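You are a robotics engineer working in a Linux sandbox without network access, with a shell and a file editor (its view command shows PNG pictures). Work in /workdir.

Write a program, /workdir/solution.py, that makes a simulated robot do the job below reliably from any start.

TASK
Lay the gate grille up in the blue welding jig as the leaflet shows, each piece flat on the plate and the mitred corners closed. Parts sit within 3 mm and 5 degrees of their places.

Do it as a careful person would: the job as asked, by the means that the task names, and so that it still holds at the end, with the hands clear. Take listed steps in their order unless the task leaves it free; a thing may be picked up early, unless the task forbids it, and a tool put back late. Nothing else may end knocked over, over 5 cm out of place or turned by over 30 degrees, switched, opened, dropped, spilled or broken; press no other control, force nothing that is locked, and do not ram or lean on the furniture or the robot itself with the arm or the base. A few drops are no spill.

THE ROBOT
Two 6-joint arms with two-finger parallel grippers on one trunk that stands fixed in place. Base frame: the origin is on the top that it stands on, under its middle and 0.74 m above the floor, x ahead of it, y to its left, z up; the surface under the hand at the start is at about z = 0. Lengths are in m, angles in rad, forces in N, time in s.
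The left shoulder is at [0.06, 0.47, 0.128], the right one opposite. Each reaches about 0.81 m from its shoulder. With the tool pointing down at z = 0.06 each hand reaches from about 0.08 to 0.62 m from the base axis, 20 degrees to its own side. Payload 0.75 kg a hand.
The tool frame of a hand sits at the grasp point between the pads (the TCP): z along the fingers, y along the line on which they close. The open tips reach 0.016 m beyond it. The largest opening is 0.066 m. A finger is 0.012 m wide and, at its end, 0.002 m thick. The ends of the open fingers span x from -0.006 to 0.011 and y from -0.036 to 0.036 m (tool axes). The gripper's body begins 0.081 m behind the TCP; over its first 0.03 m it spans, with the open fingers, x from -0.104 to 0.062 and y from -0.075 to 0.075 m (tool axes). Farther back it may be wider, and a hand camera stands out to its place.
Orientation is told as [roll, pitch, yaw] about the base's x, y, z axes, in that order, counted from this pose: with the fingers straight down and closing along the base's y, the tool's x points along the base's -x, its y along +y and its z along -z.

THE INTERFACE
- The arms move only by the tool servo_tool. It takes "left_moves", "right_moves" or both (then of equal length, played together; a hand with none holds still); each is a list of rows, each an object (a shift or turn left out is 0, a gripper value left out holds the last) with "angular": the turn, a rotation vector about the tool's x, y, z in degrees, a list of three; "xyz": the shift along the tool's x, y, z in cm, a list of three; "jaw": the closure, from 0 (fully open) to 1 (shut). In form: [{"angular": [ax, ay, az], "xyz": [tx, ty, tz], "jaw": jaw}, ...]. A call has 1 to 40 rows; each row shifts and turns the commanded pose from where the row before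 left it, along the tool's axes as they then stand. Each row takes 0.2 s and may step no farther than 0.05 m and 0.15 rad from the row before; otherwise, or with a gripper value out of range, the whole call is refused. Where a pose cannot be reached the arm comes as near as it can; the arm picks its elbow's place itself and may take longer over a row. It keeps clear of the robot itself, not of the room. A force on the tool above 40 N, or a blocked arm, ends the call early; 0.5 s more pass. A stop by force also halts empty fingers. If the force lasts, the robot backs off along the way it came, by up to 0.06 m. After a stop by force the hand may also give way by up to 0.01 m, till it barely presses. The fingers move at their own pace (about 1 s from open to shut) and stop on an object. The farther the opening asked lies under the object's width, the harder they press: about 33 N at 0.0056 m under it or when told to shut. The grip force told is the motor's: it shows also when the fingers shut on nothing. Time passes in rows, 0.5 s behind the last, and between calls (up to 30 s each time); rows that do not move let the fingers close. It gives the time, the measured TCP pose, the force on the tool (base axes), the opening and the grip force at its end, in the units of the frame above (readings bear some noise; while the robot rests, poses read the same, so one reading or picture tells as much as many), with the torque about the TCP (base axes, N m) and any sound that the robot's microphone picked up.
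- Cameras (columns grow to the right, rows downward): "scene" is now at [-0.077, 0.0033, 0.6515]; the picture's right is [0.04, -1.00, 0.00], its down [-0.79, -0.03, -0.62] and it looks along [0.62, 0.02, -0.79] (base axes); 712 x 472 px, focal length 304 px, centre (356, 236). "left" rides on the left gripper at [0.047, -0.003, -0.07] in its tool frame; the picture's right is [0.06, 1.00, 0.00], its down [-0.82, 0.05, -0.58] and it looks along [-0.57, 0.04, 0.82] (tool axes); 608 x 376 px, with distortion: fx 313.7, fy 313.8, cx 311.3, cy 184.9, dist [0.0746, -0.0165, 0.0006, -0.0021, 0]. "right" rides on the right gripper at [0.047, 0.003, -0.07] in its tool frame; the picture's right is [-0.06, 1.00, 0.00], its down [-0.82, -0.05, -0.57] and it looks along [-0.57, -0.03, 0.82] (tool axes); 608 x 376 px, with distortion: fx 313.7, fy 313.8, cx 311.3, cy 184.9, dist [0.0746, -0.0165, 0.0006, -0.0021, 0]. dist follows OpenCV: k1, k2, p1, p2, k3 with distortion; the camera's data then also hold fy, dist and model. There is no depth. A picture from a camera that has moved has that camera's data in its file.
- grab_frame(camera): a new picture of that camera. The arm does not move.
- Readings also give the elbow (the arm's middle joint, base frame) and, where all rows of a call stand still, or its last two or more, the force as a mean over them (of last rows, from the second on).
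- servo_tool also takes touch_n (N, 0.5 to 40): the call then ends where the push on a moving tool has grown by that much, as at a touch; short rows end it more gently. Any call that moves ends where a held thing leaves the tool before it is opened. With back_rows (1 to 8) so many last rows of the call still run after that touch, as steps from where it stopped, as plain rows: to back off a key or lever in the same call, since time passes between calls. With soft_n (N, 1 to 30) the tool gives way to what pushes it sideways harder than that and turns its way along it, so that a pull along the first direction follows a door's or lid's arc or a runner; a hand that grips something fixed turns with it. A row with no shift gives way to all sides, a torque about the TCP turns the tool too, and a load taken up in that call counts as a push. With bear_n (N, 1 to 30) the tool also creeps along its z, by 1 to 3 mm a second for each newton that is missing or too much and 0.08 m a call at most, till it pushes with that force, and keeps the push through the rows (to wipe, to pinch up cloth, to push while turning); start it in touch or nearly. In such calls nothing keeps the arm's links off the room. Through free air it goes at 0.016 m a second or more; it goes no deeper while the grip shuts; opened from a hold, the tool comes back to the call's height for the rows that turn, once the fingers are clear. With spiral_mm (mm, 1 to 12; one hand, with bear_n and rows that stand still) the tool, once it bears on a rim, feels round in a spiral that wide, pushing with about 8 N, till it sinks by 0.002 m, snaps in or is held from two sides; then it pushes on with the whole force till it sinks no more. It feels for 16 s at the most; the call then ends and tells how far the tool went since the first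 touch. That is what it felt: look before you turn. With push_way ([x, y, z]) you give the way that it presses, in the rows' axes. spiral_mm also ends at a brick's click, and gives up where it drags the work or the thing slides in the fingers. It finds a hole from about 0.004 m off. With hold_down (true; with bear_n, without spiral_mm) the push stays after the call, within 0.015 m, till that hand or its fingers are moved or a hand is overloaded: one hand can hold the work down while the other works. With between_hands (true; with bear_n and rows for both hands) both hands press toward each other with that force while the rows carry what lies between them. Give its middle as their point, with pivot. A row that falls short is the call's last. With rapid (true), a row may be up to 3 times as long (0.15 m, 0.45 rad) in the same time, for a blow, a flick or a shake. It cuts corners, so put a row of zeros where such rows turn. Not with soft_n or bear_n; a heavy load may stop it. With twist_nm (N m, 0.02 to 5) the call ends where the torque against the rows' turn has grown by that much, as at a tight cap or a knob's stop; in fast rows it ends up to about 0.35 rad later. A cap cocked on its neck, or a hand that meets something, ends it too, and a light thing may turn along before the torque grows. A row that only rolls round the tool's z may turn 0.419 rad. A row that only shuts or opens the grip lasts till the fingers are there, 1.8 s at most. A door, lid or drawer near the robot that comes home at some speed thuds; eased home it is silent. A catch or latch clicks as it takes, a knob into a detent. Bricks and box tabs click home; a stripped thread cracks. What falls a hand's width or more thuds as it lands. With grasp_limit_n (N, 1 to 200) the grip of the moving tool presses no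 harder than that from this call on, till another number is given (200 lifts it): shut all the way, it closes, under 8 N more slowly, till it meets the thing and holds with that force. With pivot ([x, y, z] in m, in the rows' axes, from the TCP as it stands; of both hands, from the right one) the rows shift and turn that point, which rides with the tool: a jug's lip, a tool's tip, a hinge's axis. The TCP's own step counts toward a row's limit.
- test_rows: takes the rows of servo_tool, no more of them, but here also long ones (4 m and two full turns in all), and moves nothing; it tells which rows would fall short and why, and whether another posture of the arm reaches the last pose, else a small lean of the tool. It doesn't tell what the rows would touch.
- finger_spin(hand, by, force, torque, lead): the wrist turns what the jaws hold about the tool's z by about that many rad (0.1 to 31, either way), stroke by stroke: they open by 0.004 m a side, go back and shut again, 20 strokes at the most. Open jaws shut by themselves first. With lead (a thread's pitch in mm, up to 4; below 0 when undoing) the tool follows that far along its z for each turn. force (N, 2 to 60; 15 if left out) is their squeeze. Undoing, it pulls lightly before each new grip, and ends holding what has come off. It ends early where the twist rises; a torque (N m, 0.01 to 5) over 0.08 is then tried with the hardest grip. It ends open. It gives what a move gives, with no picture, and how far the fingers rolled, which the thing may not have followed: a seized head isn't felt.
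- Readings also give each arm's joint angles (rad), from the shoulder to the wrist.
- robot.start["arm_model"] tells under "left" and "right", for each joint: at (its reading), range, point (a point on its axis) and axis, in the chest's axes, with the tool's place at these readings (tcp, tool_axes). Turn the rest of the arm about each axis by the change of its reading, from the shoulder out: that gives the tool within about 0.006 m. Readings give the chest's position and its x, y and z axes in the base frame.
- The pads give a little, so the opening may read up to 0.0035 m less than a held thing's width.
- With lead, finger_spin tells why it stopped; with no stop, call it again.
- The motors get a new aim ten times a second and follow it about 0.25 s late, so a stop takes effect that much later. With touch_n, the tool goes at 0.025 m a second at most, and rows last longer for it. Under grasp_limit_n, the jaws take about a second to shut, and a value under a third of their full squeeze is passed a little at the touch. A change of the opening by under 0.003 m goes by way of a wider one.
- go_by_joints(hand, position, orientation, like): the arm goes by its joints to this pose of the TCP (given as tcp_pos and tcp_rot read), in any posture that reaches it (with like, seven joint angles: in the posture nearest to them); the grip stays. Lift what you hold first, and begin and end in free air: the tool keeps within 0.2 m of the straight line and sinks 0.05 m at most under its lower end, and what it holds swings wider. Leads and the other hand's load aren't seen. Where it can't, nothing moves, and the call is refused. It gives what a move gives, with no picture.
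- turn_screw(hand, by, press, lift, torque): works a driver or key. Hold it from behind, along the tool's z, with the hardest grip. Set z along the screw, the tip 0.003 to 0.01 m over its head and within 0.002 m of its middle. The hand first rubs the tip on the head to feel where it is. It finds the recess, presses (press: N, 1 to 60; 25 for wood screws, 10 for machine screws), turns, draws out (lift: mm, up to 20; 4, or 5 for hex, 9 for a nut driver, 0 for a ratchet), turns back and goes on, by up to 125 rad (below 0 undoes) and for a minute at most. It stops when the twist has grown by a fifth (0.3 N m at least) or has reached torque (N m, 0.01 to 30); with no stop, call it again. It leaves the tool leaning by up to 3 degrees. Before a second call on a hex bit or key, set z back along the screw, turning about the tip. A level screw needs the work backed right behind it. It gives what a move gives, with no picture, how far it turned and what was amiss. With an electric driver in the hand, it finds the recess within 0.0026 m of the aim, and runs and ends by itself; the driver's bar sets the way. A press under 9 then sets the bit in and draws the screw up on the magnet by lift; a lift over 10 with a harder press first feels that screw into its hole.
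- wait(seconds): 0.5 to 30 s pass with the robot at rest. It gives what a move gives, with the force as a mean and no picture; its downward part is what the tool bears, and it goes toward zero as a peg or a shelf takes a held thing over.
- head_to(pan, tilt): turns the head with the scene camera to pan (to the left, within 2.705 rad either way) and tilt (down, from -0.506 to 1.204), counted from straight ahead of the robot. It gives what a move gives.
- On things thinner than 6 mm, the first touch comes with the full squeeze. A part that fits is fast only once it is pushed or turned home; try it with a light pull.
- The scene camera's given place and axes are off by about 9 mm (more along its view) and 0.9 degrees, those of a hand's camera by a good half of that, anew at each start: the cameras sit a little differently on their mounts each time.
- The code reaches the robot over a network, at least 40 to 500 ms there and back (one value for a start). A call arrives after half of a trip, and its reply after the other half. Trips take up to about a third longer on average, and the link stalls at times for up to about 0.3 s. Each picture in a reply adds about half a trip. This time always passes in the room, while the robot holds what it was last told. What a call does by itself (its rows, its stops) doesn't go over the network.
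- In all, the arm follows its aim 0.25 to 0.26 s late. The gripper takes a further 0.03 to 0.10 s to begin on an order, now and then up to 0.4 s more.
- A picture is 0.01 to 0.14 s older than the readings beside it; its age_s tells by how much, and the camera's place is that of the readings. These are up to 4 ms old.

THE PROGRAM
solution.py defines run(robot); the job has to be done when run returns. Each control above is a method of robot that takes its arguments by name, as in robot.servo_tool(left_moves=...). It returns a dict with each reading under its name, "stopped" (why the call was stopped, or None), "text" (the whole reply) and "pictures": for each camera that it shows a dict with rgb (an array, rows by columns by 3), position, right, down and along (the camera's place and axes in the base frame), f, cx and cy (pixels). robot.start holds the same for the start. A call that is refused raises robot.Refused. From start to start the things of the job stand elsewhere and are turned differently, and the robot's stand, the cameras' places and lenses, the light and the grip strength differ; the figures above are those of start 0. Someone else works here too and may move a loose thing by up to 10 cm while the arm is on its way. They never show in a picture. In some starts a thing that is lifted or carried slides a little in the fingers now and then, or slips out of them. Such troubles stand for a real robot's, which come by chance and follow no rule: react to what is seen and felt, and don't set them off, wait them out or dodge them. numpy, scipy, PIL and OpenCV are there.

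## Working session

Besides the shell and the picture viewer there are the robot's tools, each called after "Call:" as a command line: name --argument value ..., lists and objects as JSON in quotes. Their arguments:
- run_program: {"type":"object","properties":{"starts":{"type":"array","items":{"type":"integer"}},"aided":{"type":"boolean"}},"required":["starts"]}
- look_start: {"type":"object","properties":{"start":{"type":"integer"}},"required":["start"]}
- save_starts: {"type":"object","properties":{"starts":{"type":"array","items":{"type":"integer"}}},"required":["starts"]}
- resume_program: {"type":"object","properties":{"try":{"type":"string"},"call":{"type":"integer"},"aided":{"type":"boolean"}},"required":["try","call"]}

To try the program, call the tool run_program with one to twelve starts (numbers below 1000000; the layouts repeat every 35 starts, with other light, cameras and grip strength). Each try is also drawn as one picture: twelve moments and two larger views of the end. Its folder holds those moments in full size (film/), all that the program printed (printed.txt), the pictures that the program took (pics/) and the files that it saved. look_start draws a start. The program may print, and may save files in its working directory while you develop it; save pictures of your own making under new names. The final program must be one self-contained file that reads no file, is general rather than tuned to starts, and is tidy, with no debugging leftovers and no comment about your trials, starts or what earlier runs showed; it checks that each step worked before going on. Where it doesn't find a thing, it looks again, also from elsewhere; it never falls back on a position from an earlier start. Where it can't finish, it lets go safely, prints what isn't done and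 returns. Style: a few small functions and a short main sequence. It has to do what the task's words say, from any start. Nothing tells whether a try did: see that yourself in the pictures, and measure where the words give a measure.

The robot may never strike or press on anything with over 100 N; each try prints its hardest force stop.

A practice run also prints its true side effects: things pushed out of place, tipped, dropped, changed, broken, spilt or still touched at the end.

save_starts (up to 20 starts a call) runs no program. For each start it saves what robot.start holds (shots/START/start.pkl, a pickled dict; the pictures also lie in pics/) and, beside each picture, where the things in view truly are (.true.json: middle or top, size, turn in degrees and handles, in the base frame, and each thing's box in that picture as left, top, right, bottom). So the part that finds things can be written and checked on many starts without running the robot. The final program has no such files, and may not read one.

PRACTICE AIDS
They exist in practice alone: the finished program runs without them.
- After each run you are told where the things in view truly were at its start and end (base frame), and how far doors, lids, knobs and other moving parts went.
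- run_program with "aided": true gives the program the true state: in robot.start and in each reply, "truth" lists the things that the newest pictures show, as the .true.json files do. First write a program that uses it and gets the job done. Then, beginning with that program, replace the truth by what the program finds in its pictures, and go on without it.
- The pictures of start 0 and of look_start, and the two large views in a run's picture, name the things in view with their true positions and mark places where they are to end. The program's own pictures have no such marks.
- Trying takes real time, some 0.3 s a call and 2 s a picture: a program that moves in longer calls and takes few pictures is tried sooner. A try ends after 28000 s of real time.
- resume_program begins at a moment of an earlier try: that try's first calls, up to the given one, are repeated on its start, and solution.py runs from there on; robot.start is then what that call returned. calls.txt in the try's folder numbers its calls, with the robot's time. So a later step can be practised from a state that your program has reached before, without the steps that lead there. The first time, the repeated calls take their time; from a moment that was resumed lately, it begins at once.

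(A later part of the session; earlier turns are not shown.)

```bash
cd /workdir; sed -n 1,520p solution.py
```

```text
"""Lays the gate grille up in the welding jig.

The jig, the boards and the pieces are found by fitting their shapes to the edges in the pictures,
and each arm learns its errors by looking at the jig. The pieces then go in one by one, in the
leaflet's order, and each is looked at again before the next one is fetched.

Poses are 4 x 4 matrices in the base frame; lengths are in metres, angles in radians.
"""
import collections
import contextlib
import functools
import itertools

import cv2
import numpy as np
from numpy.lib.stride_tricks import sliding_window_view
from numpy.linalg import inv, norm
from scipy.linalg import block_diag
from scipy.optimize import least_squares
from scipy.spatial import ConvexHull
from scipy.spatial.transform import Rotation

MM = 0.001


# ---------------------------------------------------------------- poses

def frame(shift=(0, 0, 0), turn=(0, 0, 0)):
    pose = np.eye(4)
    pose[:3, :3] = cv2.Rodrigues(np.array(turn, float))[0]
    pose[:3, 3] = shift
    return pose


def level(x=0.0, y=0.0, z=0.0, yaw=0.0):
    return frame((x, y, z), (0, 0, yaw))


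def twist(six):
    return frame(six[:3], six[3:])


def between(a, b):
    """The shift and turn, in the axes of a, that lead from a to b."""
    step = inv(a) @ b
    return np.r_[step[:3, 3], Rotation.from_matrix(step[:3, :3]).as_rotvec()]


def apply(pose, points):
    return points @ pose[:3, :3].T + pose[:3, 3]


def heading(pose):
    return np.arctan2(pose[1, 0], pose[0, 0])


def apart(a, b):
    return norm(a[:2, 3] - b[:2, 3])


def dot(a, b):
    return (a * b).sum(-1)


def unit(vectors):
    return vectors / (norm(vectors, axis=-1, keepdims=True) + 1e-12)


# ---------------------------------------------------------------- shapes (drawn in mm)

def box(xs, ys, zs):
    return np.array(list(itertools.product(xs, ys, zs)), float)


def prism(sides, levels, x=0.0, y=0.0, phase=0.0):
    """Corners of a regular prism whose levels are (radius, height)."""
    angles = phase + np.arange(sides) * 2 * np.pi / sides
    return np.array([(x + r * np.cos(a), y + r * np.sin(a), z) for r, z in levels for a in angles])


def sharp_edges(corners, bore=False):
    """(start, end, normal, normal) for each edge of a convex solid, or of an upright bore."""
    hull = ConvexHull(corners)
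    normals = hull.equations[:, :3] * ((-1, -1, 1) if bore else 1)
    for face, (triangle, neighbours) in enumerate(zip(hull.simplices, hull.neighbors)):
        for opposite, other in enumerate(neighbours):
            if other > face and normals[face] @ normals[other] < 0.95:
                yield *corners[np.delete(triangle, opposite)], normals[face], normals[other]


class Shape:
    """Convex solids, with points along the edges that a camera can see of them."""

    def __init__(self, solids, edges=None, spacing=5.0):
        self.solids = [solid * MM for solid in solids]
        self.corners = np.vstack(self.solids)
        self.hulls = [np.unique(ConvexHull(s).equations.round(6), axis=0) for s in self.solids]
        rows = []
        for a, b, first, second in edges or [e for s in solids for e in sharp_edges(s)]:
            count = round(min(norm(b - a), np.sqrt(25 * norm(b - a))) / spacing)
            rows += [(a + (b - a) * (i + 0.5) / count, unit(b - a), first, second)
                     for i in range(count)]
        rows = np.array(rows)
        self.points, self.tangents, self.faces = rows[:, 0] * MM, rows[:, 1], rows[:, 2:]
        self.zones, self.hollow = np.zeros(len(rows), int), False


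class Piece(Shape):
    """One kind of piece: x along it, y across it, z up, with its places in the jig."""

    def __init__(self, name, body, turns, places, bore=None):
        edges = list(sharp_edges(body)) + ([] if bore is None else list(sharp_edges(bore, True)))
        super().__init__([body], edges)
        self.name, self.hollow, self.turns = name, bore is not None, turns
        self.zones = 1 + np.sign(self.points[:, 0]).astype(int) * (abs(self.tangents[:, 0]) < 0.8)
        self.length, self.width, self.height = np.ptp(self.corners, axis=0)
        self.ends = np.array([(-0.5, 0, 0), (0.5, 0, 0)]) * self.length
        self.symmetries = np.array([level(yaw=2 * np.pi * i / turns) for i in range(turns)])
        self.places = [level(x * MM, y * MM, PLATE * MM + self.height / 2, np.radians(yaw))
                       for x, y, yaw in places]


def distance_to(points, things):
    """How far each point lies outside the nearest of the things, given as (shape, pose)."""
    nearest = np.full(len(points), 1.0)
    for shape, pose in things:
        local = apply(inv(pose), points)
        close = ((local > shape.corners.min(0) - 0.04) & (local < shape.corners.max(0) + 0.04)).all(1)
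        for hull in shape.hulls if close.any() else ():
            nearest[close] = np.minimum(nearest[close], (local[close] @ hull[:, :3].T + hull[:, 3]).max(1))
    return nearest


def mitred(half):
    return np.vstack([box((-half, half), (10,), (-10, 10)),
                      box((20 - half, half - 20), (-10,), (-10, 10))])


def jig_solids():
    """The plate, the locators of the diamonds and rings, and the stops round the frame."""
    yield box((-134.4, 134.4), (-94.6, 94.6), (0, PLATE))
    profile = [(0.3, PLATE), (0.3, 20.5), (2.5, 23.3), (12, 23.3), (12, PLATE)]
    for j in (1, -1):
        yield prism(4, [(22.7, PLATE), (22.7, PLATE + 3.8), (20.3, PLATE + 6)], 0, 27.5 * j)
        for i in (1, -1):
            yield prism(24, [(23.9, PLATE), (23.9, PLATE + 3.8), (22.7, PLATE + 6)], 71.5 * i, 27.5 * j)
            yield np.array([(i * (120 + d), j * 53.1 + e, z) for d, z in profile for e in (-10.7, 10.7)])
            yield np.array([(i * 95 + e, j * (76 + d), z) for d, z in profile for e in (-10.7, 10.7)])


def finger_outline(opening):
    """The flat outline that both fingers show to the hand's camera, counted from their tips."""
    outline = np.array([(13.6, 20.8, -43.4), (11.1, 15.4, -31), (4.9, 1.8, 0), (4.9, 0, 0),
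                        (-4.9, 0, 0), (-19.8, 4.1, -41), (-30.2, 7, -69.7), (-30, 30, -60)])
    to_camera = np.array([0.45, 0, -0.9])
    solids, edges = [], []
    for mirror in np.array([(1, 1, 1), (1, -1, 1)]):
        corners = (outline + (0, opening / MM / 2, 0)) * mirror
        solids.append(corners)
        for a, b, out in ((1, 2, (0.1, 0, 0)), (3, 4, (0, -0.1, 0)), (4, 5, (0, -0.1, 0))):
            edges.append((corners[a], corners[b], mirror * out + to_camera, mirror * out - to_camera))
    return Shape(solids, edges, spacing=2.0)


@functools.cache
def hand_points(opening):
    """Points on the gripper, counted from its fingertips, each with the room that it needs."""
    points = []
    for rise, side, across in itertools.product((0, 4, 8, 13, 20, 28, 40, 60), (1, -1), (-1, 0, 1)):
        half = opening / MM / 2
        points += [(across * max(6, 5 + 0.365 * rise), side * (half + 0.1 * rise), -rise, 0),
                   (across * max(6, 5 + 0.2 * rise), side * (half + 1.8 + 0.44 * rise), -rise, 0)]
    body = np.vstack([box(np.linspace(-108, 58, 6), np.linspace(-75, 75, 6), (-95, -150)),
                      box((30, 65), (-22, 22), (-75,)), box((-50, 50), (-50, 50), (-200, -260))])
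    return np.vstack([points, np.c_[body, np.full(len(body), 8)]]) * MM


PLATE, BOARD_TOP = 12, 15
JIG = Shape(list(jig_solids()))
JIG_PLATE = Shape([next(jig_solids())], spacing=2)
BOARD = Shape([box((-130, 130), (-107.5, 107.5), (0, BOARD_TOP))], spacing=2)
LEAFLET = Shape([np.vstack([box((-93, 97), (-210, 210), (0,)), box((42,), (-210, 210), (274,))])],
                spacing=3)
ROOM = Shape([box((90, 500), (-2000, 2000), (-500, 2000)), box((-2000, 500), (-2000, 2000), (-500, 0))])
ARM_BASE = Shape([prism(8, [(112, 0), (112, 10), (62, 78)], phase=np.pi / 8), prism(12, [(62, 0), (62, 170)])])
POLE = Shape([prism(8, [(55, 0), (55, 30)]), prism(8, [(35, 0), (35, 700)])])
RING = Piece("ring", prism(24, [(27.1, -10), (27.1, 10)]), 24,
             [(71.5 * i, 27.5 * j, 0) for i in (1, -1) for j in (1, -1)],
             bore=prism(24, [(25.2, -10), (25.2, 10)]))
DIAMOND = Piece("diamond", box((-19, 19), (-19, 19), (-10, 10)), 4,
                [(0, 27.5, 45), (0, -27.5, 45)], bore=box((-17, 17), (-17, 17), (-10, 10)))
BAR = Piece("bar", box((-54.5, 54.5), (-8, 8), (-8, 8)), 2, [(35.7, 0, 90), (-35.7, 0, 90)])
LONG_TUBE = Piece("long tube", mitred(119), 1, [(0, 65, 0), (0, -65, 180)])
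SHORT_TUBE = Piece("short tube", mitred(75), 1, [(109, 0, -90), (-109, 0, 90)])
TUBES = (LONG_TUBE, SHORT_TUBE)
SOLIDS = (*TUBES, BAR)
LEAFLET_ORDER = (RING, DIAMOND, BAR, *TUBES)


# ---------------------------------------------------------------- fitting shapes to pictures

DARK, BRIGHT, BLUE = np.array([(-1, 0, 0), (1, 0, 0), (0, 1, 0)])


def blur(image, sigma):
    return cv2.GaussianBlur(image, (0, 0), sigma)


def sample(image, pixels):
    pixels = np.clip(pixels, -9, 9999).astype(np.float32)
    return cv2.remap(image, pixels[..., 0], pixels[..., 1], cv2.INTER_LINEAR,
                     borderMode=cv2.BORDER_REPLICATE)


def hidden(points, eye, things):
    """Which points the things, given as (shape, pose), hide from the eye."""
    covered = np.zeros(len(points), bool)
    for shape, pose in things:
        starts, end = apply(inv(pose), points), apply(inv(pose), eye)
        for hull in shape.hulls:
            pace = (end - starts) @ hull[:, :3].T + 1e-12
            crossing = -(starts @ hull[:, :3].T + hull[:, 3] + 0.2 * MM) / pace
            enters, leaves = np.where(pace < 0, crossing, 0).max(1, initial=0), np.where(pace > 0, crossing, 1)
            up_the_bore = shape.hollow & (enters == 0) & (abs(hull[leaves.argmin(1), 2]) > 0.9)
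            covered |= (enters < leaves.min(1)) & ~up_the_bore
    return covered


class View:
    """A picture without distortion, as brightness, blueness and greenness in units of its grain."""

    def __init__(self, picture, pose):
        self.pose = pose
        self.lens = np.array([(picture["f"], 0, picture["cx"]),
                              (0, picture.get("fy", picture["f"]), picture["cy"]), (0, 0, 1)])
        rgb = np.asarray(picture["rgb"], np.float32)
        source = np.dstack(cv2.initUndistortRectifyMap(
            self.lens, np.array(picture.get("dist", [0.0] * 5)), None, self.lens,
            rgb.shape[1::-1], cv2.CV_32FC1))
        red, green, blue = np.moveaxis(np.log(sample(blur(rgb, 0.6), source) + 25), 2, 0)
        self.tones = np.dstack([(red + green + blue) / 3, blur(blue - red, 0.6),
                                blur(green - (red + blue) / 2, 0.6)])
        steps = np.hypot(*np.gradient(self.tones, axis=(0, 1)))
        self.grain = 2 * np.median(steps[::3, ::3], axis=(0, 1)) + np.float32(0.002)
        self.clear = ((source > 1) & (source < np.array(rgb.shape[1::-1]) - 2)).all(2).astype(np.uint8)
        self.clear = cv2.erode(self.clear, np.ones((7, 7)), borderValue=0)

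    def project(self, points):
        rays = apply(inv(self.pose), points) @ self.lens.T
        return rays[..., :2] / np.maximum(rays[..., 2:], 0.005)

    def blank(self, shape, pose, margin=7):
        """Leaves out the part of the picture that a shape covers."""
        for solid in shape.solids:
            outline = cv2.convexHull(self.project(apply(pose, solid)).astype(np.int32))
            cv2.fillConvexPoly(self.clear, outline, 0)
            cv2.polylines(self.clear, [outline], True, 0, 2 * margin)

    def sees(self, points):
        return sample(self.clear, self.project(points)[None])[0] > 0

    def facing(self, shape, pose):
        """For each edge point, how many of its two faces look toward the camera."""
        rays = apply(inv(pose), self.pose[:3, 3]) - shape.points
        return (np.einsum("nfk,nk->nf", shape.faces, rays) > 0).sum(1)

    def edges(self, shape, pose, reach, tint=None, others=()):
        """Looks across each visible edge point for the picture's edge, up to reach pixels away.

        Gives the points' numbers, how the pose moves them across their edge, and the found edges'
        offsets and strengths. With a tint it takes only the outline, where that tint ends.
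        """
        facing, points = self.facing(shape, pose), apply(pose, shape.points)
        index = np.flatnonzero((facing > 0 if tint is None else facing == 1) & self.sees(points))
        index = index[~hidden(points[index], self.pose[:3, 3],
                              list(others) + [(shape, pose)] * (shape is JIG))]
        if not len(index):
            return index, np.zeros((0, 6)), np.zeros(0), np.zeros(0)
        pixels = self.project(points[index])
        slopes = np.stack([self.project(points[index] + 1e-5 * axis) - pixels
                           for axis in pose[:3, :3].T], 1) / 1e-5
        along = unit(np.einsum("nk,nkp->np", shape.tangents[index], slopes))
        across = along[:, ::-1] * (1, -1)
        across *= np.sign(np.einsum("nk,nkp,np->n", shape.faces[index].sum(1), slopes, across))[:, None]
        pull = np.einsum("nkp,np->nk", slopes, across)
        steps = np.arange(-reach - 1.5, reach + 1.51, 0.25)
        line = pixels[:, None] + steps[:, None] * across[:, None]
        tones = sum(sample(self.tones, line + side * along[:, None]) for side in (-2, 0, 2)) / 3
        change, steps = (tones[:, :-8] - tones[:, 8:]) / self.grain, steps[5:-5]
        change = norm(change, axis=2) if tint is None else np.maximum(change @ tint, 0)
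        peak = (change[:, 1:-1] >= change[:, :-2]) & (change[:, 1:-1] >= change[:, 2:])
        change = change[:, 1:-1]
        best = (peak * change * np.exp(-(steps / reach) ** 2)).argmax(1)
        strength = (peak * change)[np.arange(len(best)), best]
        crest = np.maximum(change - 0.8 * strength[:, None], 0) * (abs(steps - steps[best, None]) < 1.6)
        offset = crest @ steps / (crest.sum(1) + 1e-9)
        return index, np.c_[pull, np.cross(shape.points[index], pull)], offset, strength

    def onto_plane(self, points, height):
        """Where the rays through these points meet a level plane."""
        rays = points - self.pose[:3, 3]
        return (self.pose[:3, 3] + rays * (height - self.pose[2, 3]) / rays[:, 2:])[:, :2]

    def edge_maps(self, middle, cells, step, tint=None):
        """For 16 directions, how edge-like each cell of a level grid around the middle looks."""
        line = np.arange(-cells, cells + 1) * step
        pixels = self.project(middle + np.stack(np.meshgrid(line, line, 0, indexing="ij"), -1)[:, :, 0])
        zoom = max(1, norm(pixels[cells, cells] - pixels[cells + 1, cells + 1]) / 1.4)
        tones = sample(blur(self.tones, 0.4 * zoom), pixels) / self.grain
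        slope_x, slope_y = 2 * np.array(np.gradient(tones, axis=(0, 1)))
        changes = np.array([slope_x * np.cos(a) + slope_y * np.sin(a)
                            for a in np.arange(8, dtype=np.float32) * np.pi / 8])
        if tint is None:
            changes = np.tile(np.sqrt(np.einsum("...k,...k", changes, changes)), (2, 1, 1))
        else:
            changes = np.concatenate([-changes @ tint, changes @ tint])
        maps = belief(np.maximum(changes - abs(np.roll(changes, 4, 0)), 0))
        return np.where(sample(self.clear, pixels), 255 * maps, 40).astype(np.uint8)


def belief(strength):
    """How surely a change of tone, in units of grain, is the edge of a thing."""
    return strength ** 2 / (strength ** 2 + 25)


def edge_worth(shape, pose):
    """A piece's sides mirror the table, so the edges of its top count most."""
    upper = (shape.faces @ pose[2, :3]).max(1) > 0.75
    return np.where(upper | (not isinstance(shape, Piece)), 1, 0.25).astype(np.float32)


def fit(views, shape, guess, spread, reaches, tint=None, others=()):
    """Draws a shape onto the edges in the views, from coarse to fine.

    The spread tells how far the guess may be off, along and about its own axes; each view may
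    also be a little off by itself. Gives the pose and the share of the edges that were found,
    which is low if any zone of the shape, such as one end of a piece, is missing. An end that
    abuts on one of the other things does not count.
    """
    pose, slack = guess, np.zeros((len(views), 3))
    prior = np.r_[spread, np.full(slack.size, 0.7 * MM if len(views) > 1 else 1e-6)] ** -2.0
    for reach in reaches:
        seen = [view.edges(shape, pose @ frame(shift), reach, tint, others)
                for view, shift in zip(views, slack)]
        index, pulls, offsets, strengths = map(np.concatenate, zip(*seen))
        rows = np.c_[pulls, block_diag(*[pull[:, :3] for _, pull, _, _ in seen])]
        worth = edge_worth(shape, pose)[index]
        so_far, step, scale = np.r_[between(guess, pose), slack.ravel()], 0 * prior, reach / 3
        for _ in range(6):
            weight = worth * belief(strengths) / (1 + ((offsets - rows @ step) / scale) ** 2) / reach ** 2
            step = np.linalg.solve(rows.T * weight @ rows + np.diag(prior),
                                   rows.T * weight @ offsets - prior * so_far)
        pose, slack = pose @ twist(step[:6]), slack + step[6:].reshape(-1, 3)
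    if isinstance(shape, Piece):
        worth *= (shape.zones[index] == 1) | (distance_to(apply(pose, shape.points[index]), others) > 0.0045)
    found = worth * belief(strengths) * np.exp(-0.5 * (offsets - rows @ step) ** 2)
    shown, found = (np.bincount(shape.zones[index], amount, 1) for amount in (worth, found))
    shares = (found + 0.1) / (shown + 0.5)
    return pose, np.exp(np.average(np.log(shares), weights=np.clip(shown, 0.01, 3)))


def template(view, shape, pose, height, tint):
    """A shape's visible edge points as the view casts them on a level plane, and their directions."""
    worth = edge_worth(shape, pose)
    faces = shape.faces @ pose[:3, :3].T
    index = np.flatnonzero((view.facing(shape, pose) > 0) & ((faces[..., 2].max(1) > 0.75) | (tint is None)))
    points = apply(pose, shape.points[index])
    flat = view.onto_plane(points, height)
    along = view.onto_plane(points + MM * shape.tangents[index] @ pose[:3, :3].T, height) - flat
    across = along[:, ::-1] * (1, -1)
    across *= np.where((across * faces[index].sum(1)[:, :2]).sum(1) < 0, -1, 1)[:, None]
    ways = np.rint(np.arctan2(across[:, 1], across[:, 0]) * 8 / np.pi).astype(int)
    weights = worth[index] * (shape.zones[index] == np.arange(shape.zones.max() + 1)[:, None])
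    return flat, ways, weights / (weights.sum(1, keepdims=True) + 1e-6)


def scan(views, shape, poses, middle, reach, step, tint=None):
    """Slides each pose over the table within reach of the middle; gives (score, pose), best first."""
    half, margin = round(reach / step), round((1.5 * abs(shape.corners).max() + 0.03) / step)
    windows = [sliding_window_view(view.edge_maps(middle, half + margin, step, tint),
                                   (2 * half + 1,) * 2, axis=(1, 2)) for view in views]
    scores = []
    for pose in level(*middle[:2]) @ poses:
        shares = 0
        for view, window in zip(views, windows):
            flat, ways, weights = template(view, shape, pose, middle[2], tint)
            rows, columns = np.clip(np.rint((flat - middle[:2]) / step) + margin, 0, 2 * margin).astype(int).T
            shares = shares + np.tensordot(weights, window[ways, rows, columns], 1) / (255 * len(views))
        scores.append(np.prod(shares + 0.05, axis=0))
    scores = np.array(scores)
    peaks = np.argwhere((scores == cv2.dilate(scores.max(0), np.ones((5, 5))))
                        | (scores == scores.max((1, 2), keepdims=True)))
    return [(scores[k, i, j] ** (1 / len(shares)), level(*middle[:2] + step * (np.array([i, j]) - half)) @ poses[k])
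            for k, i, j in peaks[np.argsort(-scores[tuple(peaks.T)])[:100]]]


# ---------------------------------------------------------------- finding things

PANS = (0.0, 0.3, -0.3)
SEEN, CLEAR = 0.47, 0.58  # the shares of its edges by which a piece counts as seen, and as beyond doubt
TURNED_OVER = frame(turn=(0, np.pi, 0))  # a tube looks the same either way up


def best_of(fits):
    return max(fits, key=lambda result: result[1])


def find_flat(view, shape, tint, count=1):
    """The clearest places, anywhere on the table, of a flat thing that stands out by a tint."""
    turns = np.array([level(yaw=yaw) for yaw in np.arange(0, np.pi, 0.05)])
    poses = []
    for score, pose in scan([view], shape, turns, np.array([0.3, 0, 0.014]), 0.65, 0.006, tint):
        if score > 0.3 and all(apart(pose, other) > 0.2 for other in poses):
            poses.append(pose)
    return [fit([view], shape, pose, [0.02, 0.02, 1e-4, 1e-4, 1e-4, 0.1], (4, 3, 2, 1), tint)[0]
            for pose in poses[:count]]


def find_leaflet(view):
    fits = [fit([view], LEAFLET, level(x, y), [0.1, 0.1, 0.002, 0.005, 0.005, 0.1], (30, 20, 12, 6, 3, 2), BRIGHT)
            for x in (0.45, 0.55, 0.65) for y in np.arange(-0.3, 0.31, 0.1)]
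    return best_of(fits)[0]


def find_jig(view, guess):
    """The jig's pose in a view that may be far off, and the share of its edges that were found."""
    rough, _ = fit([view], JIG_PLATE, guess, [0.05] * 3 + [0.15] * 3, (60, 45, 30, 20, 12, 8, 5), BLUE)
    return best_of(fit([view], JIG, start, [0.01] * 3 + [0.04] * 3, coarse + (8, 5, 3, 2, 1.5, 1.5))
                   for start in (guess, rough) for coarse in ((), (25, 18, 12)))


def sight_jig(view, guess, others):
    """The same in a view that is nearly right."""
    return fit([view], JIG, guess, [0.002] * 3 + [0.008] * 3, (10, 6, 4, 3, 2, 1.5), others=others)


def refit_board(views, guess, others):
    hits = scan(views, BOARD, [level(yaw=heading(guess))], guess[:3, 3] + (0, 0, BOARD_TOP * MM), 0.014, MM)
    _, start = max(hits, key=lambda hit: hit[0] - apart(hit[1], guess))
    pose, found = fit(views, BOARD, start, [0.003, 0.003, 0.002, 1e-3, 1e-3, 0.005], (4, 3, 2), others=others)
    return level(*pose[:2, 3], 0, heading(pose)) if found > 0.4 else guess


def resting(piece, turn, floor):
    """The piece, turned so, with its lowest corner at the height of the floor."""
    return level(z=floor - apply(turn, piece.corners)[:, 2].min()) @ turn


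def postures(piece, yaws, floors, leans):
    """Ways in which a piece may lie: flat on a floor, leaning from the first onto an edge, or,
    at the heights beyond the first two, with an edge down in a gap."""
    rolls = (0, np.pi / 2, -np.pi / 2) if piece in TUBES else (0,)
    ways = np.arange(0, 2 * np.pi, np.pi / 4) if piece.hollow else (np.pi / 2, -np.pi / 2)
    slope = BOARD_TOP * MM / piece.length
    poses = []
    for yaw, roll in itertools.product(yaws, rolls):
        turn = level(yaw=yaw) @ frame(turn=(roll, 0, 0))
        poses += [resting(piece, turn, floor) for floor in floors]
        poses += [resting(piece, frame(turn=slope * lean * level(yaw=yaw + way)[:3, 0]) @ turn, floors[0])
                  for lean in leans for way in ways]
        if not piece.hollow and roll <= 0:
            poses += [resting(piece, turn @ frame(turn=(np.pi / 4, 0, 0)), floor) for floor in floors[2:]]
    return np.array(poses)


def all_yaws(piece, step):
    count = int(np.ceil(np.pi * piece.length / piece.turns / step / 2)) if piece is not RING else 1
    return np.arange(count) * 2 * np.pi / piece.turns / count


def overlaps(piece, pose, things):
    core = np.vstack([piece.points * 0.8, piece.points * 0.3])
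    return (distance_to(apply(pose, core), things) < 0).mean() > 0.1


def candidates(view, pieces, tint, known):
    """Where the scene picture may show such pieces, apart from known things, best first."""
    rated = []
    for piece in pieces:
        step = 0.002 if piece.hollow else 0.003
        poses = postures(piece, all_yaws(piece, 0.003), [0.005], [1.3] * (piece.turns > 1))
        hits = [hit for x in (0.12, 0.45) for y in np.arange(-0.66, 0.7, 0.33)
                for hit in scan([view], piece, poses, np.array([x, y, 0.027]), 0.165, step, tint)]
        rated += [(score, piece, pose) for score, pose in hits]
    chosen = []
    for score, piece, pose in sorted(rated, key=lambda hit: -hit[0]):
        if score > 0.27 and not overlaps(piece, pose, known + chosen):
            chosen.append((piece, pose))
            yield piece, pose


def clutter(views, piece, pose):
    """How much of a solid piece's top, which is smooth, shows edges."""
    spots = box(np.linspace(-0.35, 0.35, 40), np.linspace(-0.25, 0.25, 4), (0.5,))
    top, beliefs = apply(pose @ uprights(pose), spots * np.ptp(piece.corners, axis=0)), [0]
    for view in views:
        pixels = view.project(top)[None]
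        changes = [sample(view.tones, pixels + step)[0] - sample(view.tones, pixels - step)[0] for step in np.eye(2)]
        beliefs.extend(belief(norm(changes / view.grain, axis=(0, 2)))[view.sees(top)])
    return np.mean(beliefs)


def refine(views, piece, guess, others):
    """The piece's pose near the guess and how well it is seen; with an end out of sight, a doubt stays."""
    pose, found = fit(views, piece, guess, [0.004] * 3 + [0.15] * 3, (6, 4, 3, 2, 2), others=others)
    if not piece.hollow:
        in_sight = np.any([view.sees(apply(pose, piece.points)) for view in views], axis=0)
        whole = all(in_sight[piece.zones == end].mean() > 0.6 for end in (0, 2))
        found = min(found - max(clutter(views, piece, pose) - 0.13, 0), 1 if whole else CLEAR)
    return pose, 0 if overlaps(piece, pose, others) else found


def locate(views, piece, guess, reach, floors, others):
    """The best fit of a piece near a guess, however it leans; far from it, however it is turned too."""
    step = 0.0015 if reach <= 0.05 else 0.0025
    yaws = all_yaws(piece, 0.8 * step)
    if reach <= 0.05 and not piece.hollow:
        yaws = yaws[abs(np.sin(yaws - heading(guess))) < 0.025 / piece.length]
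    hits = scan(views, piece, postures(piece, yaws, floors, (1.1, 1.5, 1.9)), np.r_[guess[:2, 3], 0.028], reach, step)
    starts = itertools.islice((pose for _, pose in hits if not overlaps(piece, pose, others)), 8)
```

```bash
cd /workdir; sed -n 521,1080p solution.py
```

```text
    return best_of([(guess, 0)] + [refine(views, piece, pose, others) for pose in starts])


def uprights(pose):
    """The quarter turn about a piece's length after which its z points up the most."""
    return max((frame(turn=(i * np.pi / 2, 0, 0)) for i in range(4)), key=lambda roll: (pose @ roll)[2, 2])


def levelled(views, piece, pose, others, in_jig):
    """The pose fitted once more as lying flat, and on the jig's plate, if it nearly seems to."""
    upright, height = pose @ uprights(pose), piece.places[0][2, 3] - 0.3 * MM
    if (abs(upright[2, :2]) * (piece.length, piece.width) > (0.0025 + 0.008 * piece.length, 0.003)).any():
        return pose
    on_plate = in_jig and abs(pose[2, 3] - height) < 0.0025
    flat = level(*pose[:2, 3], height if on_plate else pose[2, 3], heading(upright)) @ inv(uprights(pose))
    up = abs(flat[2, :3])
    return fit(views, piece, flat, np.r_[0.003 * (1 - on_plate * up), 0.1 * up] + 1e-5, (3, 2, 2), others=others)[0]


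# ---------------------------------------------------------------- the arms' geometry

SHOULDER = {"left": np.array([0.06, 0.47, 0.128]), "right": np.array([0.06, -0.47, 0.128])}
UPPER_ARM, FOREARM, HAND = 0.3058, 0.3, 0.2
DOWN = frame(turn=(0, np.pi, 0))
TIPS = frame((4.4 * MM, 0, 14.5 * MM))


def forward(side, joints):
    """The TCP's pose at these joint angles."""
    waist, shoulder, elbow, roll, pitch, spin = joints
    return (frame(SHOULDER[side], (0, 0, waist)) @ frame(turn=(0, shoulder, 0))
            @ frame((0, 0, UPPER_ARM), (0, elbow, 0)) @ level(z=FOREARM, yaw=roll)
            @ frame(turn=(0, pitch, 0)) @ level(z=HAND, yaw=spin))


def inverse(side, tcp):
    """The joint angles for one or many poses of the TCP; out of reach, the elbow is straight."""
    tool_x, tool_y, tool_z, position = np.moveaxis(tcp[..., :3, :], -1, 0)
    x, y, z = np.moveaxis(position - HAND * tool_z - SHOULDER[side], -1, 0)
    bend = (x * x + y * y + z * z - UPPER_ARM ** 2 - FOREARM ** 2) / (2 * UPPER_ARM * FOREARM)
    waist, elbow = np.arctan2(y, x), np.arccos(np.clip(bend, -1, 1))
    shoulder = (np.arctan2(np.hypot(x, y), z)
                - np.arctan2(FOREARM * np.sin(elbow), UPPER_ARM + FOREARM * np.cos(elbow)))
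    hinge = np.stack([-np.sin(waist), np.cos(waist), 0 * waist], -1)
    along, under = (np.stack([np.cos(waist) * np.sin(slope), np.sin(waist) * np.sin(slope), np.cos(slope)], -1)
                    for slope in (shoulder + elbow, shoulder + elbow + np.pi / 2))
    return np.stack([waist, shoulder, elbow,
                     np.arctan2(dot(hinge, tool_z), dot(under, tool_z)),
                     np.arccos(np.clip(dot(along, tool_z), -1, 1)),
                     np.arctan2(dot(along, tool_y), -dot(along, tool_x))], -1)


def read_tcp(reply, side):
    turn = Rotation.from_euler("xyz", reply[side + "_tcp_rot"]).as_rotvec()
    return frame(reply[side + "_tcp_pos"], turn) @ DOWN


def read_camera(picture):
    axes = np.array([picture["right"], picture["down"], picture["along"]]).T
    return frame(picture["position"], Rotation.from_matrix(axes).as_rotvec())


class Calibration:
    """Where the fingertips truly are for a given reading, learnt from sightings of the jig."""

    SPREAD = np.r_[np.radians([1.2, 0.7, 0.7, 2.5, 2.5, 2.5]),
                   0.015, 0.015, 0.004, np.radians([0.4, 0.4, 0.1]),
                   [1.5 * MM] * 3, np.radians([0.4] * 3)]

    def __init__(self, side):
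        self.side, self.errors, self.sightings = side, np.zeros(18), []

    def tips(self, joints, errors=None):
        offsets, base, hand = np.split(self.errors if errors is None else errors, 3)
        shoulder = frame(SHOULDER[self.side])
        return (shoulder @ twist(base) @ inv(shoulder) @ forward(self.side, joints + offsets)
                @ TIPS @ twist(hand))

    def joints(self, tips):
        offsets, base, hand = np.split(self.errors, 3)
        shoulder = frame(SHOULDER[self.side])
        tcp = shoulder @ inv(shoulder @ twist(base)) @ tips @ inv(TIPS @ twist(hand))
        return inverse(self.side, tcp) - offsets

    def learn(self, joints, tips):
        self.sightings = self.sightings[:5] + self.sightings[5:][-11:] + [(joints, tips)]
        noise = np.r_[[0.5 * MM] * 3, [0.003] * 3]

        def misfit(scaled):
            misses = [between(self.tips(q, scaled * self.SPREAD), seen) / noise
                      for q, seen in self.sightings]
            return np.r_[scaled, np.ravel(misses)]
        result = least_squares(misfit, self.errors / self.SPREAD, loss="soft_l1", f_scale=2, max_nfev=20)
        self.errors = result.x * self.SPREAD


# ---------------------------------------------------------------- moving an arm

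OPEN = 0.066
RELEASE = 0.0018  # how far each finger opens to let go
LIMITS = np.array([(-2.6, -1.0, 0.36, -1.45, 0.4, -2.9), (2.6, 2.0, 2.8, 1.45, 2.1, 2.9)])


class Trouble(Exception):
    """A step did not work out."""


def to_polar(side, tips):
    """Bearing, radius, height, lean (two values) and spin of the hand, as seen from its shoulder."""
    x, y, _ = tips[:3, 3] - SHOULDER[side]
    local = level(yaw=-np.arctan2(y, x)) @ tips @ DOWN
    lean = np.array([-local[1, 2], local[0, 2], 0]) / np.sinc(np.arccos(min(local[2, 2], 1)) / np.pi)
    return np.array([np.arctan2(y, x), np.hypot(x, y), tips[2, 3], *lean[:2],
                     heading(frame(turn=-lean) @ local)])


def from_polar(side, polar):
    bearing, radius, height, lean_x, lean_y, spin = polar
    return (level(*SHOULDER[side][:2], 0, bearing) @ frame((radius, 0, height), (lean_x, lean_y, 0))
            @ level(yaw=spin) @ DOWN)


def steps(start, end, sizes):
    count = int(np.ceil((abs(end - start) / sizes).max()))
    return [start + (end - start) * (i + 1) / count for i in range(count)]


def raised(pose, height):
    return level(z=height) @ pose


class Arm:
    """One arm, addressed by where its fingertips truly are."""

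    def __init__(self, robot, side):
        self.robot, self.side, self.reply = robot, side, robot.start
        self.calibration, self.eye = Calibration(side), None
        self.aim, self.opening, self.adrift = read_tcp(self.reply, side), OPEN, True
        self.lead, self.sag = np.zeros(6), np.zeros(6)
        self.home = from_polar(side, (1.1 * np.sign(SHOULDER[side][1]), 0.28, 0.25, 0, 0, 0))

    @property
    def joints(self):
        return inverse(self.side, read_tcp(self.reply, self.side))

    @property
    def tips(self):
        return self.calibration.tips(self.joints)

    @property
    def base(self):
        return level(*SHOULDER[self.side][:2] + self.calibration.errors[6:8])

    @property
    def gap(self):
        return self.reply[self.side + "_opening"]

    @property
    def bearing_force(self):
        return self.reply[self.side + "_contact_force"][2]

    def strain(self, tips):
        """How awkward one or many poses are for the arm: infinite where it cannot reach."""
        tips = np.asarray(tips)
        joints = self.calibration.joints(tips)
        spare, spin = np.minimum(joints - LIMITS[0], LIMITS[1] - joints), abs(joints[..., 5])
        palm = norm(tips[..., :2, 3] - 0.062 * tips[..., :2, 2] - SHOULDER[self.side][:2], axis=-1)
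        off_base = palm > np.interp(spin, (0, 0.8, 2.3, 3), (0.125, 0.16, 0.165, 0.145))
        cost = (np.maximum(1 - spare / 0.25, 0) ** 2).sum(-1) + 0.08 * spin
        return np.where((spare.min(-1) > 0) & off_base, cost, np.inf)

    def reaches(self, tips):
        return bool(np.isfinite(self.strain(tips)).all())

    def rows(self, aims):
        moves = [between(a, b) for a, b in zip([self.aim] + aims, aims)]
        return {self.side + "_moves": [
            {"xyz": (move[:3] * 100).tolist(), "angular": np.degrees(move[3:]).tolist(),
             "jaw": 1 - self.opening / OPEN} for move in moves]}

    def send(self, aims):
        for first in range(0, len(aims), 40):
            batch = aims[first:first + 40]
            self.reply = self.robot.servo_tool(**self.rows(batch))
            self.aim = batch[-1]
            if self.reply["stopped"] or "short by" in self.reply["text"]:
                self.aim, self.adrift = read_tcp(self.reply, self.side), True
                self.lead, self.sag = np.zeros(6), np.zeros(6)
                raise Trouble(f"{self.side} arm: {(self.reply['stopped'] or 'fell short').split(';')[0]}")

    def reset_aim(self):
        """At the start and after a stop the commanded pose is unknown; a move by joints sets it."""
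        with contextlib.suppress(self.robot.Refused):
            aim = raised(read_tcp(self.reply, self.side), 0.005)
            self.reply = self.robot.go_by_joints(
                hand=self.side, position=aim[:3, 3].tolist(), like=list(self.reply[self.side + "_joint angles"]),
                orientation=list(self.reply[self.side + "_tcp_rot"]))
            self.aim, self.adrift, self.sag = aim, False, np.zeros(6)

    def follow(self, path, adapt=True):
        """Goes through the poses, commanding each joint ahead by what friction and weight hold back.

        What the hand still misses by at the end is partly added to later commands.
        """
        aims, last = [self.aim], self.joints
        for tips in path:
            joints = self.calibration.joints(tips)
            upper_arm, forearm = np.sin(np.cumsum(joints[1:3]))
            friction = np.array([2.0, 8.3 + 9 * upper_arm, 6.5, 2.2, 2.8, 2.2]) / 1000
            weight = np.array([0, -17.5 * upper_arm - 9.5 * forearm, -9 * forearm, 0, 0, 0]) / 1000
            self.lead, last = np.clip(self.lead + (joints - last) / 0.001, -1, 1), joints
            aim, before = forward(self.side, joints + weight + self.lead * friction), aims[-1]
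            aim = frame(aim[:3, 3]) @ twist(self.sag) @ frame(-aim[:3, 3]) @ aim
            aims += [before @ twist(part) for part in steps(0, between(before, aim), [0.028] * 3 + [0.085] * 3)]
        self.send(aims[1:] + aims[-1:])
        if adapt:
            tcp = read_tcp(self.reply, self.side)
            miss = (between(tcp, forward(self.side, last)).reshape(2, 3) @ tcp[:3, :3].T).ravel()
            most = np.repeat([0.003, 0.007], 3)
            self.sag = np.clip(self.sag + 0.4 * np.clip(miss, -most, most), -3 * most, 3 * most)

    def line(self, goal, pace=0.015, adapt=True):
        start = self.tips
        self.follow([start @ twist(part) for part in steps(0, between(start, goal), [pace] * 3 + [0.07] * 3)], adapt)

    def press(self, goal, most=15):
        """Moves there once; tells whether it got down that far, bearing on with at most so many newtons."""
        self.line(goal, 0.004, adapt=False)
        return self.tips[2, 3] - goal[2, 3] < 0.005 and self.bearing_force < most

    def settle(self, goal, points, aside, above, tries=7):
        """Moves there until the points that ride with the hand are near enough, unless it is held up."""
        sag = self.sag
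        for attempt in range(tries):
            self.line(goal, 0.006)
            miss = apply(self.tips, points) - apply(goal, points)
            strict = attempt == tries - 1 or attempt >= 2 and self.bearing_force > 3
            if miss[:, 2].mean() > (0.003 if strict else 0.005):
                self.sag = sag
                return False
            if norm(miss[:, :2], axis=1).max() < aside and abs(miss[:, 2].mean()) < above:
                break
        return True

    def relax(self):
        """Takes the push off whatever the hand touches."""
        self.lead = np.zeros(6)
        self.follow([self.tips], adapt=False)

    def grip(self, opening):
        self.opening = opening
        self.send([self.aim] * 2)

    def holds(self, piece):
        return self.opening == 0 and -0.005 < self.gap - piece.width < 0.006

    def routes(self, start, goal):
        """Ways to swing round the shoulder, from the most direct to ones drawn in and raised."""
        a, b = to_polar(self.side, start), to_polar(self.side, goal)
        for bearing, height, radius in itertools.product((np.pi, 1.1), (0, 0.16), (None, 0.5, 0.42, 0.34, 0.27, 0.21)):
            corners = np.array([a, a, b, b])
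            corners[1:3, 0] = np.clip(corners[1:3, 0], -bearing, bearing)
            if radius:
                corners[1:3, 1] = np.clip(corners[1:3, 1], radius if radius < 0.4 else 0.25, radius)
            corners[1:3, 2] = np.maximum(corners[1:3, 2], height)
            sizes = np.array([0.026 / max(corners[1:3, 1].max(), 0.33), 0.026, 0.026, 0.08, 0.08, 0.08])
            yield [from_polar(self.side, polar) for p, q in zip(corners, corners[1:])
                   for polar in steps(p, q, sizes)] or [goal]

    def accepts(self, path):
        """Whether the robot itself sees no limit or self-collision along the path."""
        path = path[::-1][::len(path) // 39 + 1][::-1]
        aims = [forward(self.side, self.calibration.joints(tips)) for tips in path]
        return "every row is in reach" in self.robot.test_rows(**self.rows(aims))["text"]

    def picture(self):
        return self.robot.grab_frame(camera=self.side)["pictures"][self.side]

    def find_eye(self):
        """Finds from the fingers' outline how the camera truly sits on the hand."""
        picture, outline = self.picture(), finger_outline(self.gap)
        self.eye = View(picture, inv(read_tcp(self.reply, self.side) @ TIPS) @ read_camera(picture))
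        pose, found = best_of(
            fit([self.eye], outline, frame(shift * MM), [0.02] * 3 + [0.01] * 3, (40, 25, 15, 8, 4, 2, 2), DARK)
            for shift in box((0, -7, 7), (0, -5, 5), (0, -9, 9)))
        self.eye.pose = inv(pose) @ self.eye.pose
        self.eye.blank(outline, np.eye(4))
        return found > 0.65

    def view(self):
        view = View(self.picture(), self.tips @ self.eye.pose)
        view.blank(finger_outline(self.gap), self.tips)
        return view


# ---------------------------------------------------------------- the workbench

class Part:
    """One piece on the bench.

    Its slot is the number of the jig's place in which it lies, and so is its place if it lies
    there exactly. A short tube also has the widest gap at its mitres.
    """

    def __init__(self, piece, pose):
        self.piece, self.pose, self.slot, self.place = piece, pose, None, None
        self.gap, self.tries, self.unsure = 0.0, 0, False


class Bench:
    """What is known to lie where, and the two arms that work among it."""

    def __init__(self, robot):
        self.robot, self.arms = robot, [Arm(robot, side) for side in SHOULDER]
        self.jig, self.leaflet, self.boards, self.parts = None, None, [], []
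        self.head_error, self.boards_from_afar = np.eye(4), []
        self.last_seen, self.snags, self.pushes, self.searches = None, [], 0, 0

    @property
    def furniture(self):
        bases = [arm.base for arm in self.arms]
        return [(ROOM, level(self.leaflet[0, 3])), (POLE, sum(bases) / 2 @ level(-SHOULDER["left"][0])),
                (LEAFLET, self.leaflet)] + [(ARM_BASE, base) for base in bases]

    def enough(self, piece):
        """The share of its edges that a piece has to show; less is asked the longer the search goes on."""
        return max(SEEN - 0.008 * self.searches, 0.41) - 0.06 * piece.hollow

    def pieces(self, without=None):
        return [(part.piece, part.pose) for part in self.parts if part is not without]

    def occupied(self, without=None):
        """What no further piece can lie inside of."""
        known = [part for part in self.parts if part.place is not None or not part.unsure]
        fixed = [(JIG_PLATE, raised(self.jig, -0.003)), (LEAFLET, self.leaflet @ level(0.015))]
        return [(part.piece, part.pose) for part in known if part is not without] + fixed

    def fixtures(self):
        return self.furniture + [(JIG, self.jig)] + [(BOARD, pose) for pose in self.boards]

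    def room(self, poses, points, without=None):
        """The least clearance, over these poses, of points that ride with them."""
        world = np.vstack([apply(pose, points[:, :3]) for pose in poses])
        gaps = distance_to(world, self.fixtures() + self.pieces(without)).reshape(len(poses), -1)
        return (gaps - points[:, 3]).min()

    def routes(self, arm, start, goal, points, without=None):
        """The ways to the goal on which points that ride with the hand touch nothing."""
        least = min(self.room([start], points, without) - MM, 0)
        return (path for path in arm.routes(start, goal)
                if arm.reaches(path[1:] + [goal]) and self.room(path, points, without) > least)

    def travel(self, arm, goal):
        """Takes an empty hand through free air; tells whether there was a way."""
        self.park(arm)
        for path in itertools.islice(self.routes(arm, arm.tips, goal, hand_points(OPEN)), 0, 12, 5):
            if arm.accepts(path):
                arm.follow(path)
                return True
        return False

    def park(self, working=None):
        """Takes the arms that are not working out of the way."""
        for arm in self.arms:
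            if arm.tips[2, 3] < 0.045:
                arm.line(raised(arm.tips, 0.05))
            if arm.adrift:
                arm.reset_aim()
            if arm is not working and apart(arm.tips, arm.home) > 0.05:
                path = self.jig is not None and next(self.routes(arm, arm.tips, arm.home, hand_points(OPEN)), None)
                arm.follow(path or list(arm.routes(arm.tips, arm.home))[-2])

    def overview(self, pan):
        self.park()
        self.robot.head_to(pan=pan, tilt=1.0)
        picture = self.robot.grab_frame(camera="scene")["pictures"]["scene"]
        return View(picture, read_camera(picture) @ self.head_error)


def over(shape, pose, points, margin=0.0):
    """Which points lie above a flat thing, or within the margin of it."""
    return (abs(apply(inv(pose), points)[..., :2]) < shape.corners.max(0)[:2] + margin).all(-1)


def viewpoints(arm, points, distance, earlier):
    """Poses from which the hand's camera sees the points, unlike the earlier views, best first."""
    middle, now = points.mean(0), to_polar(arm.side, arm.tips)
    focus = apply(arm.eye.pose, distance * unit(np.array([0, -0.2, 1])))
    bearing = to_polar(arm.side, frame(middle) @ DOWN)[0]
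    choices = []
    for spin, lean in itertools.product(np.arange(-2.8, 2.9, 0.35), (0, -0.25, 0.25, -0.5)):
        tips = level(*middle, bearing + spin) @ frame(turn=(0, lean, 0)) @ DOWN @ frame(-focus)
        sight = unit(middle - apply(tips, arm.eye.pose[:3, 3]))
        alike = max([sight @ unit(middle - view.pose[:3, 3]) for view in earlier] + [0.78])
        if arm.reaches(tips):
            seen = arm.eye.sees(apply(inv(tips), middle + 1.15 * (points - middle))).mean()
            choices.append((15 * alike - 8 * seen + abs(lean) + 0.15 * abs(spin - now[5]) + 0.1 * abs(spin), tips))
    return [tips for _, tips in sorted(choices, key=lambda choice: choice[0])]


def look_at(bench, arm, points, distance, earlier=()):
    for scale in (1, 1.25, 0.85):
        for tips in viewpoints(arm, points, scale * distance, earlier):
            if bench.room([tips], hand_points(OPEN)) > 0.02 and bench.travel(arm, tips):
                return arm.view()
    raise Trouble("there is no place to look from")


def survey(bench):
    """Finds the jig, the boards and the leaflet, and levels the scene camera on the jig."""
    for pan in PANS:
        view = bench.overview(pan)
        for guess in find_flat(view, JIG_PLATE, BLUE):
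            pose, found = fit([view], JIG, guess, [0.02, 0.02, 0.008, 0.01, 0.01, 0.1], (2, 1.5, 1, 1))
            if found > 0.4:
                bench.jig = level(*pose[:2, 3], 0, heading(pose))
                bench.head_error = inv(view.pose) @ bench.jig @ inv(pose) @ view.pose
                view.pose = view.pose @ bench.head_error
                bench.boards = bench.boards_from_afar = find_flat(view, BOARD, BRIGHT, 2)
                bench.leaflet = find_leaflet(view)
                return
    raise Trouble("the jig is not to be seen")


def calibrate(bench, arm):
    """Learns the arm's errors by looking at the jig from several sides."""
    known_eye, views = arm.find_eye(), []
    way = (SHOULDER[arm.side] - bench.jig[:3, 3]) * (1, 1, 0)
    points = apply(bench.jig, JIG.points[::9]) + unit(way) * max(norm(way) - 0.62, 0)
    for distance in (0.28, 0.24, 0.21, 0.26, 0.22, 0.24, 0.21, 0.26):
        views.append(look_at(bench, arm, points, distance, views))
        if not known_eye:
            known_eye = arm.find_eye()
            continue
        pose, found = find_jig(views[-1], bench.jig)
        if found > 0.4:
            arm.calibration.learn(arm.joints, bench.jig @ inv(pose) @ arm.tips)
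        if len(arm.calibration.sightings) == 5:
            return
    if len(arm.calibration.sightings) < 2:
        raise Trouble(f"the {arm.side} hand's camera does not make out the jig")


# ---------------------------------------------------------------- keeping track of the parts

def two_views(bench, piece, guess, arm=None, earlier=()):
    """Looks at a place from two new sides. A view of the jig is tied to the jig, and the arm learns from it."""
    arm = arm or min(bench.arms, key=lambda arm: apart(frame(SHOULDER[arm.side]), guess))
    views = []
    for _ in range(2):
        view = look_at(bench, arm, apply(guess, piece.points), 0.14 + 0.45 * piece.length, [*earlier, *views])
        views.append(view)
        if over(JIG, bench.jig, guess[:3, 3]):
            pose, found = sight_jig(view, bench.jig, bench.pieces())
            if found > 0.35:
                view.pose = bench.jig @ inv(pose) @ view.pose
                arm.calibration.learn(arm.joints, view.pose @ inv(arm.eye.pose))
    return views


def floors(bench, pose):
    """The heights on which a piece near this pose may lie."""
    return MM * np.array((PLATE, 0, 17, 23, 32) if over(JIG, bench.jig, pose[:3, 3], 0.02) else (0, BOARD_TOP))


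def tubes(bench):
    return [part for part in bench.parts if part.piece in TUBES]


def loose(bench, piece):
    return [part for part in bench.parts if part.piece is piece and part.place is None]


def missing(bench, pieces=LEAFLET_ORDER):
    return [piece for piece in pieces
            if sum(part.piece is piece for part in bench.parts) < len(piece.places)]


def on_its_side(pose):
    return abs(uprights(pose)[2, 2]) < 0.5


def as_tumbled(bench, piece, pose):
    """A tube found on its side is taken to have rolled off its board, top first."""
    board = min(bench.boards, key=lambda board: apart(board, pose), default=bench.jig)
    top_to_board = pose[:2, 2] @ (board - pose)[:2, 3] > 0
    return pose @ TURNED_OVER if piece in TUBES and on_its_side(pose) and top_to_board else pose


def identify(bench, likely, pieces, guess, reach):
    """Notes each of these pieces that a hand sees near the guess; tells whether there was one."""
    views, count = two_views(bench, likely, guess), len(bench.parts)
    fits = [(piece, *locate(views, piece, guess, reach, floors(bench, guess), bench.occupied())) for piece in pieces]
    for piece, pose, found in sorted(fits, key=lambda result: -result[2]):
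        if found > bench.enough(piece) and not overlaps(piece, pose, bench.pieces()):
            if found <= CLEAR or apart(pose, guess) > 0.05:
                further = two_views(bench, piece, pose, earlier=views)
                pose, found = refine(views + further, piece, pose, bench.occupied())
            if found > bench.enough(piece):
                bench.parts.append(Part(piece, as_tumbled(bench, piece, pose)))
    return len(bench.parts) > count


def take_stock(bench, pan=0.0):
    """Has a hand look closely at whatever resembles a missing piece in the scene picture."""
    view, tried = bench.overview(pan), []
    for group, tint in (((DIAMOND,), None), ((RING,), None), (SOLIDS, None), (SOLIDS, BLUE)):
        for shape, pose in [(JIG_PLATE, bench.jig)] + bench.furniture[2:] + bench.pieces():
            view.blank(shape, pose, 2)
        patience = min(2 + bench.searches // 3, 5)
        for piece, guess in candidates(view, missing(bench, group), tint, bench.furniture + bench.pieces()):
            if not patience or not missing(bench, group):
                break
            if not overlaps(piece, guess, bench.pieces() + [t for t in tried if t[0] is piece]):
                with contextlib.suppress(Trouble):
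                    if not identify(bench, piece, group, guess, 0.02 if piece.hollow else 0.05):
                        patience -= 1
                        tried.append((piece, guess))
    bench.searches += 1


def search(bench, piece):
    """Looks for a missing piece: with the head turned this way and that, among the loose parts, and all over."""
    grid = [level(x, y, 0.02) for x in (0.12, 0.26, 0.4, 0.52) for y in np.arange(-0.6, 0.61, 0.15)]
    grid = [bench.jig @ level(x, 0, 0.03) for x in (0.06, -0.06)] + sorted(grid, key=lambda g: apart(g, bench.jig))
    from_afar = [(take_stock, pan) for pan in PANS]
    mistaken = [(review, part) for part in bench.parts if part.place is None]
    close_up = [(identify, SHORT_TUBE, [piece] if piece.hollow else SOLIDS, spot, 0.09) for spot in grid]
    for look, *arguments in from_afar + close_up[:2] + mistaken + close_up[2:] + from_afar * 2:
        with contextlib.suppress(Trouble):
            look(bench, *arguments)
        if loose(bench, piece):
            return


def misplacement(piece, pose, goal):
    """How far the piece lies off a goal: along it, across it and in height, where that is worst."""
    twin = min(pose @ piece.symmetries, key=lambda twin: norm(twin[:3, 0] - goal[:3, 0]))
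    ends, corners = (abs(apply(inv(goal) @ twin, points) - points) for points in (piece.ends, piece.corners))
    return np.r_[ends[:, :2].max(0), corners[:, 2].max()]


def place_near(bench, piece, pose, limits):
    """The number of the place that the pose is off by less than the limits, if there is one."""
    return next((i for i, place in enumerate(piece.places)
                 if (misplacement(piece, pose, bench.jig @ place) < MM * np.array(limits)).all()), None)


def tolerances(part):
    """How far a part may lie off its place, in mm. A long tube must leave room for the short ones."""
    if part.piece.hollow:
        return 3.5, 3.5, 3.2
    if part.piece is LONG_TUBE:
        return 1.3 if part.place is None and part.tries < 4 else 2.2, 2.2, 3.2
    return 1.9, 2.2, 3.2


def relocate(bench, part, views):
    """The part's pose in these views, sought ever farther from where it was, and how well it is seen."""
    piece, others = part.piece, bench.occupied(part)
```

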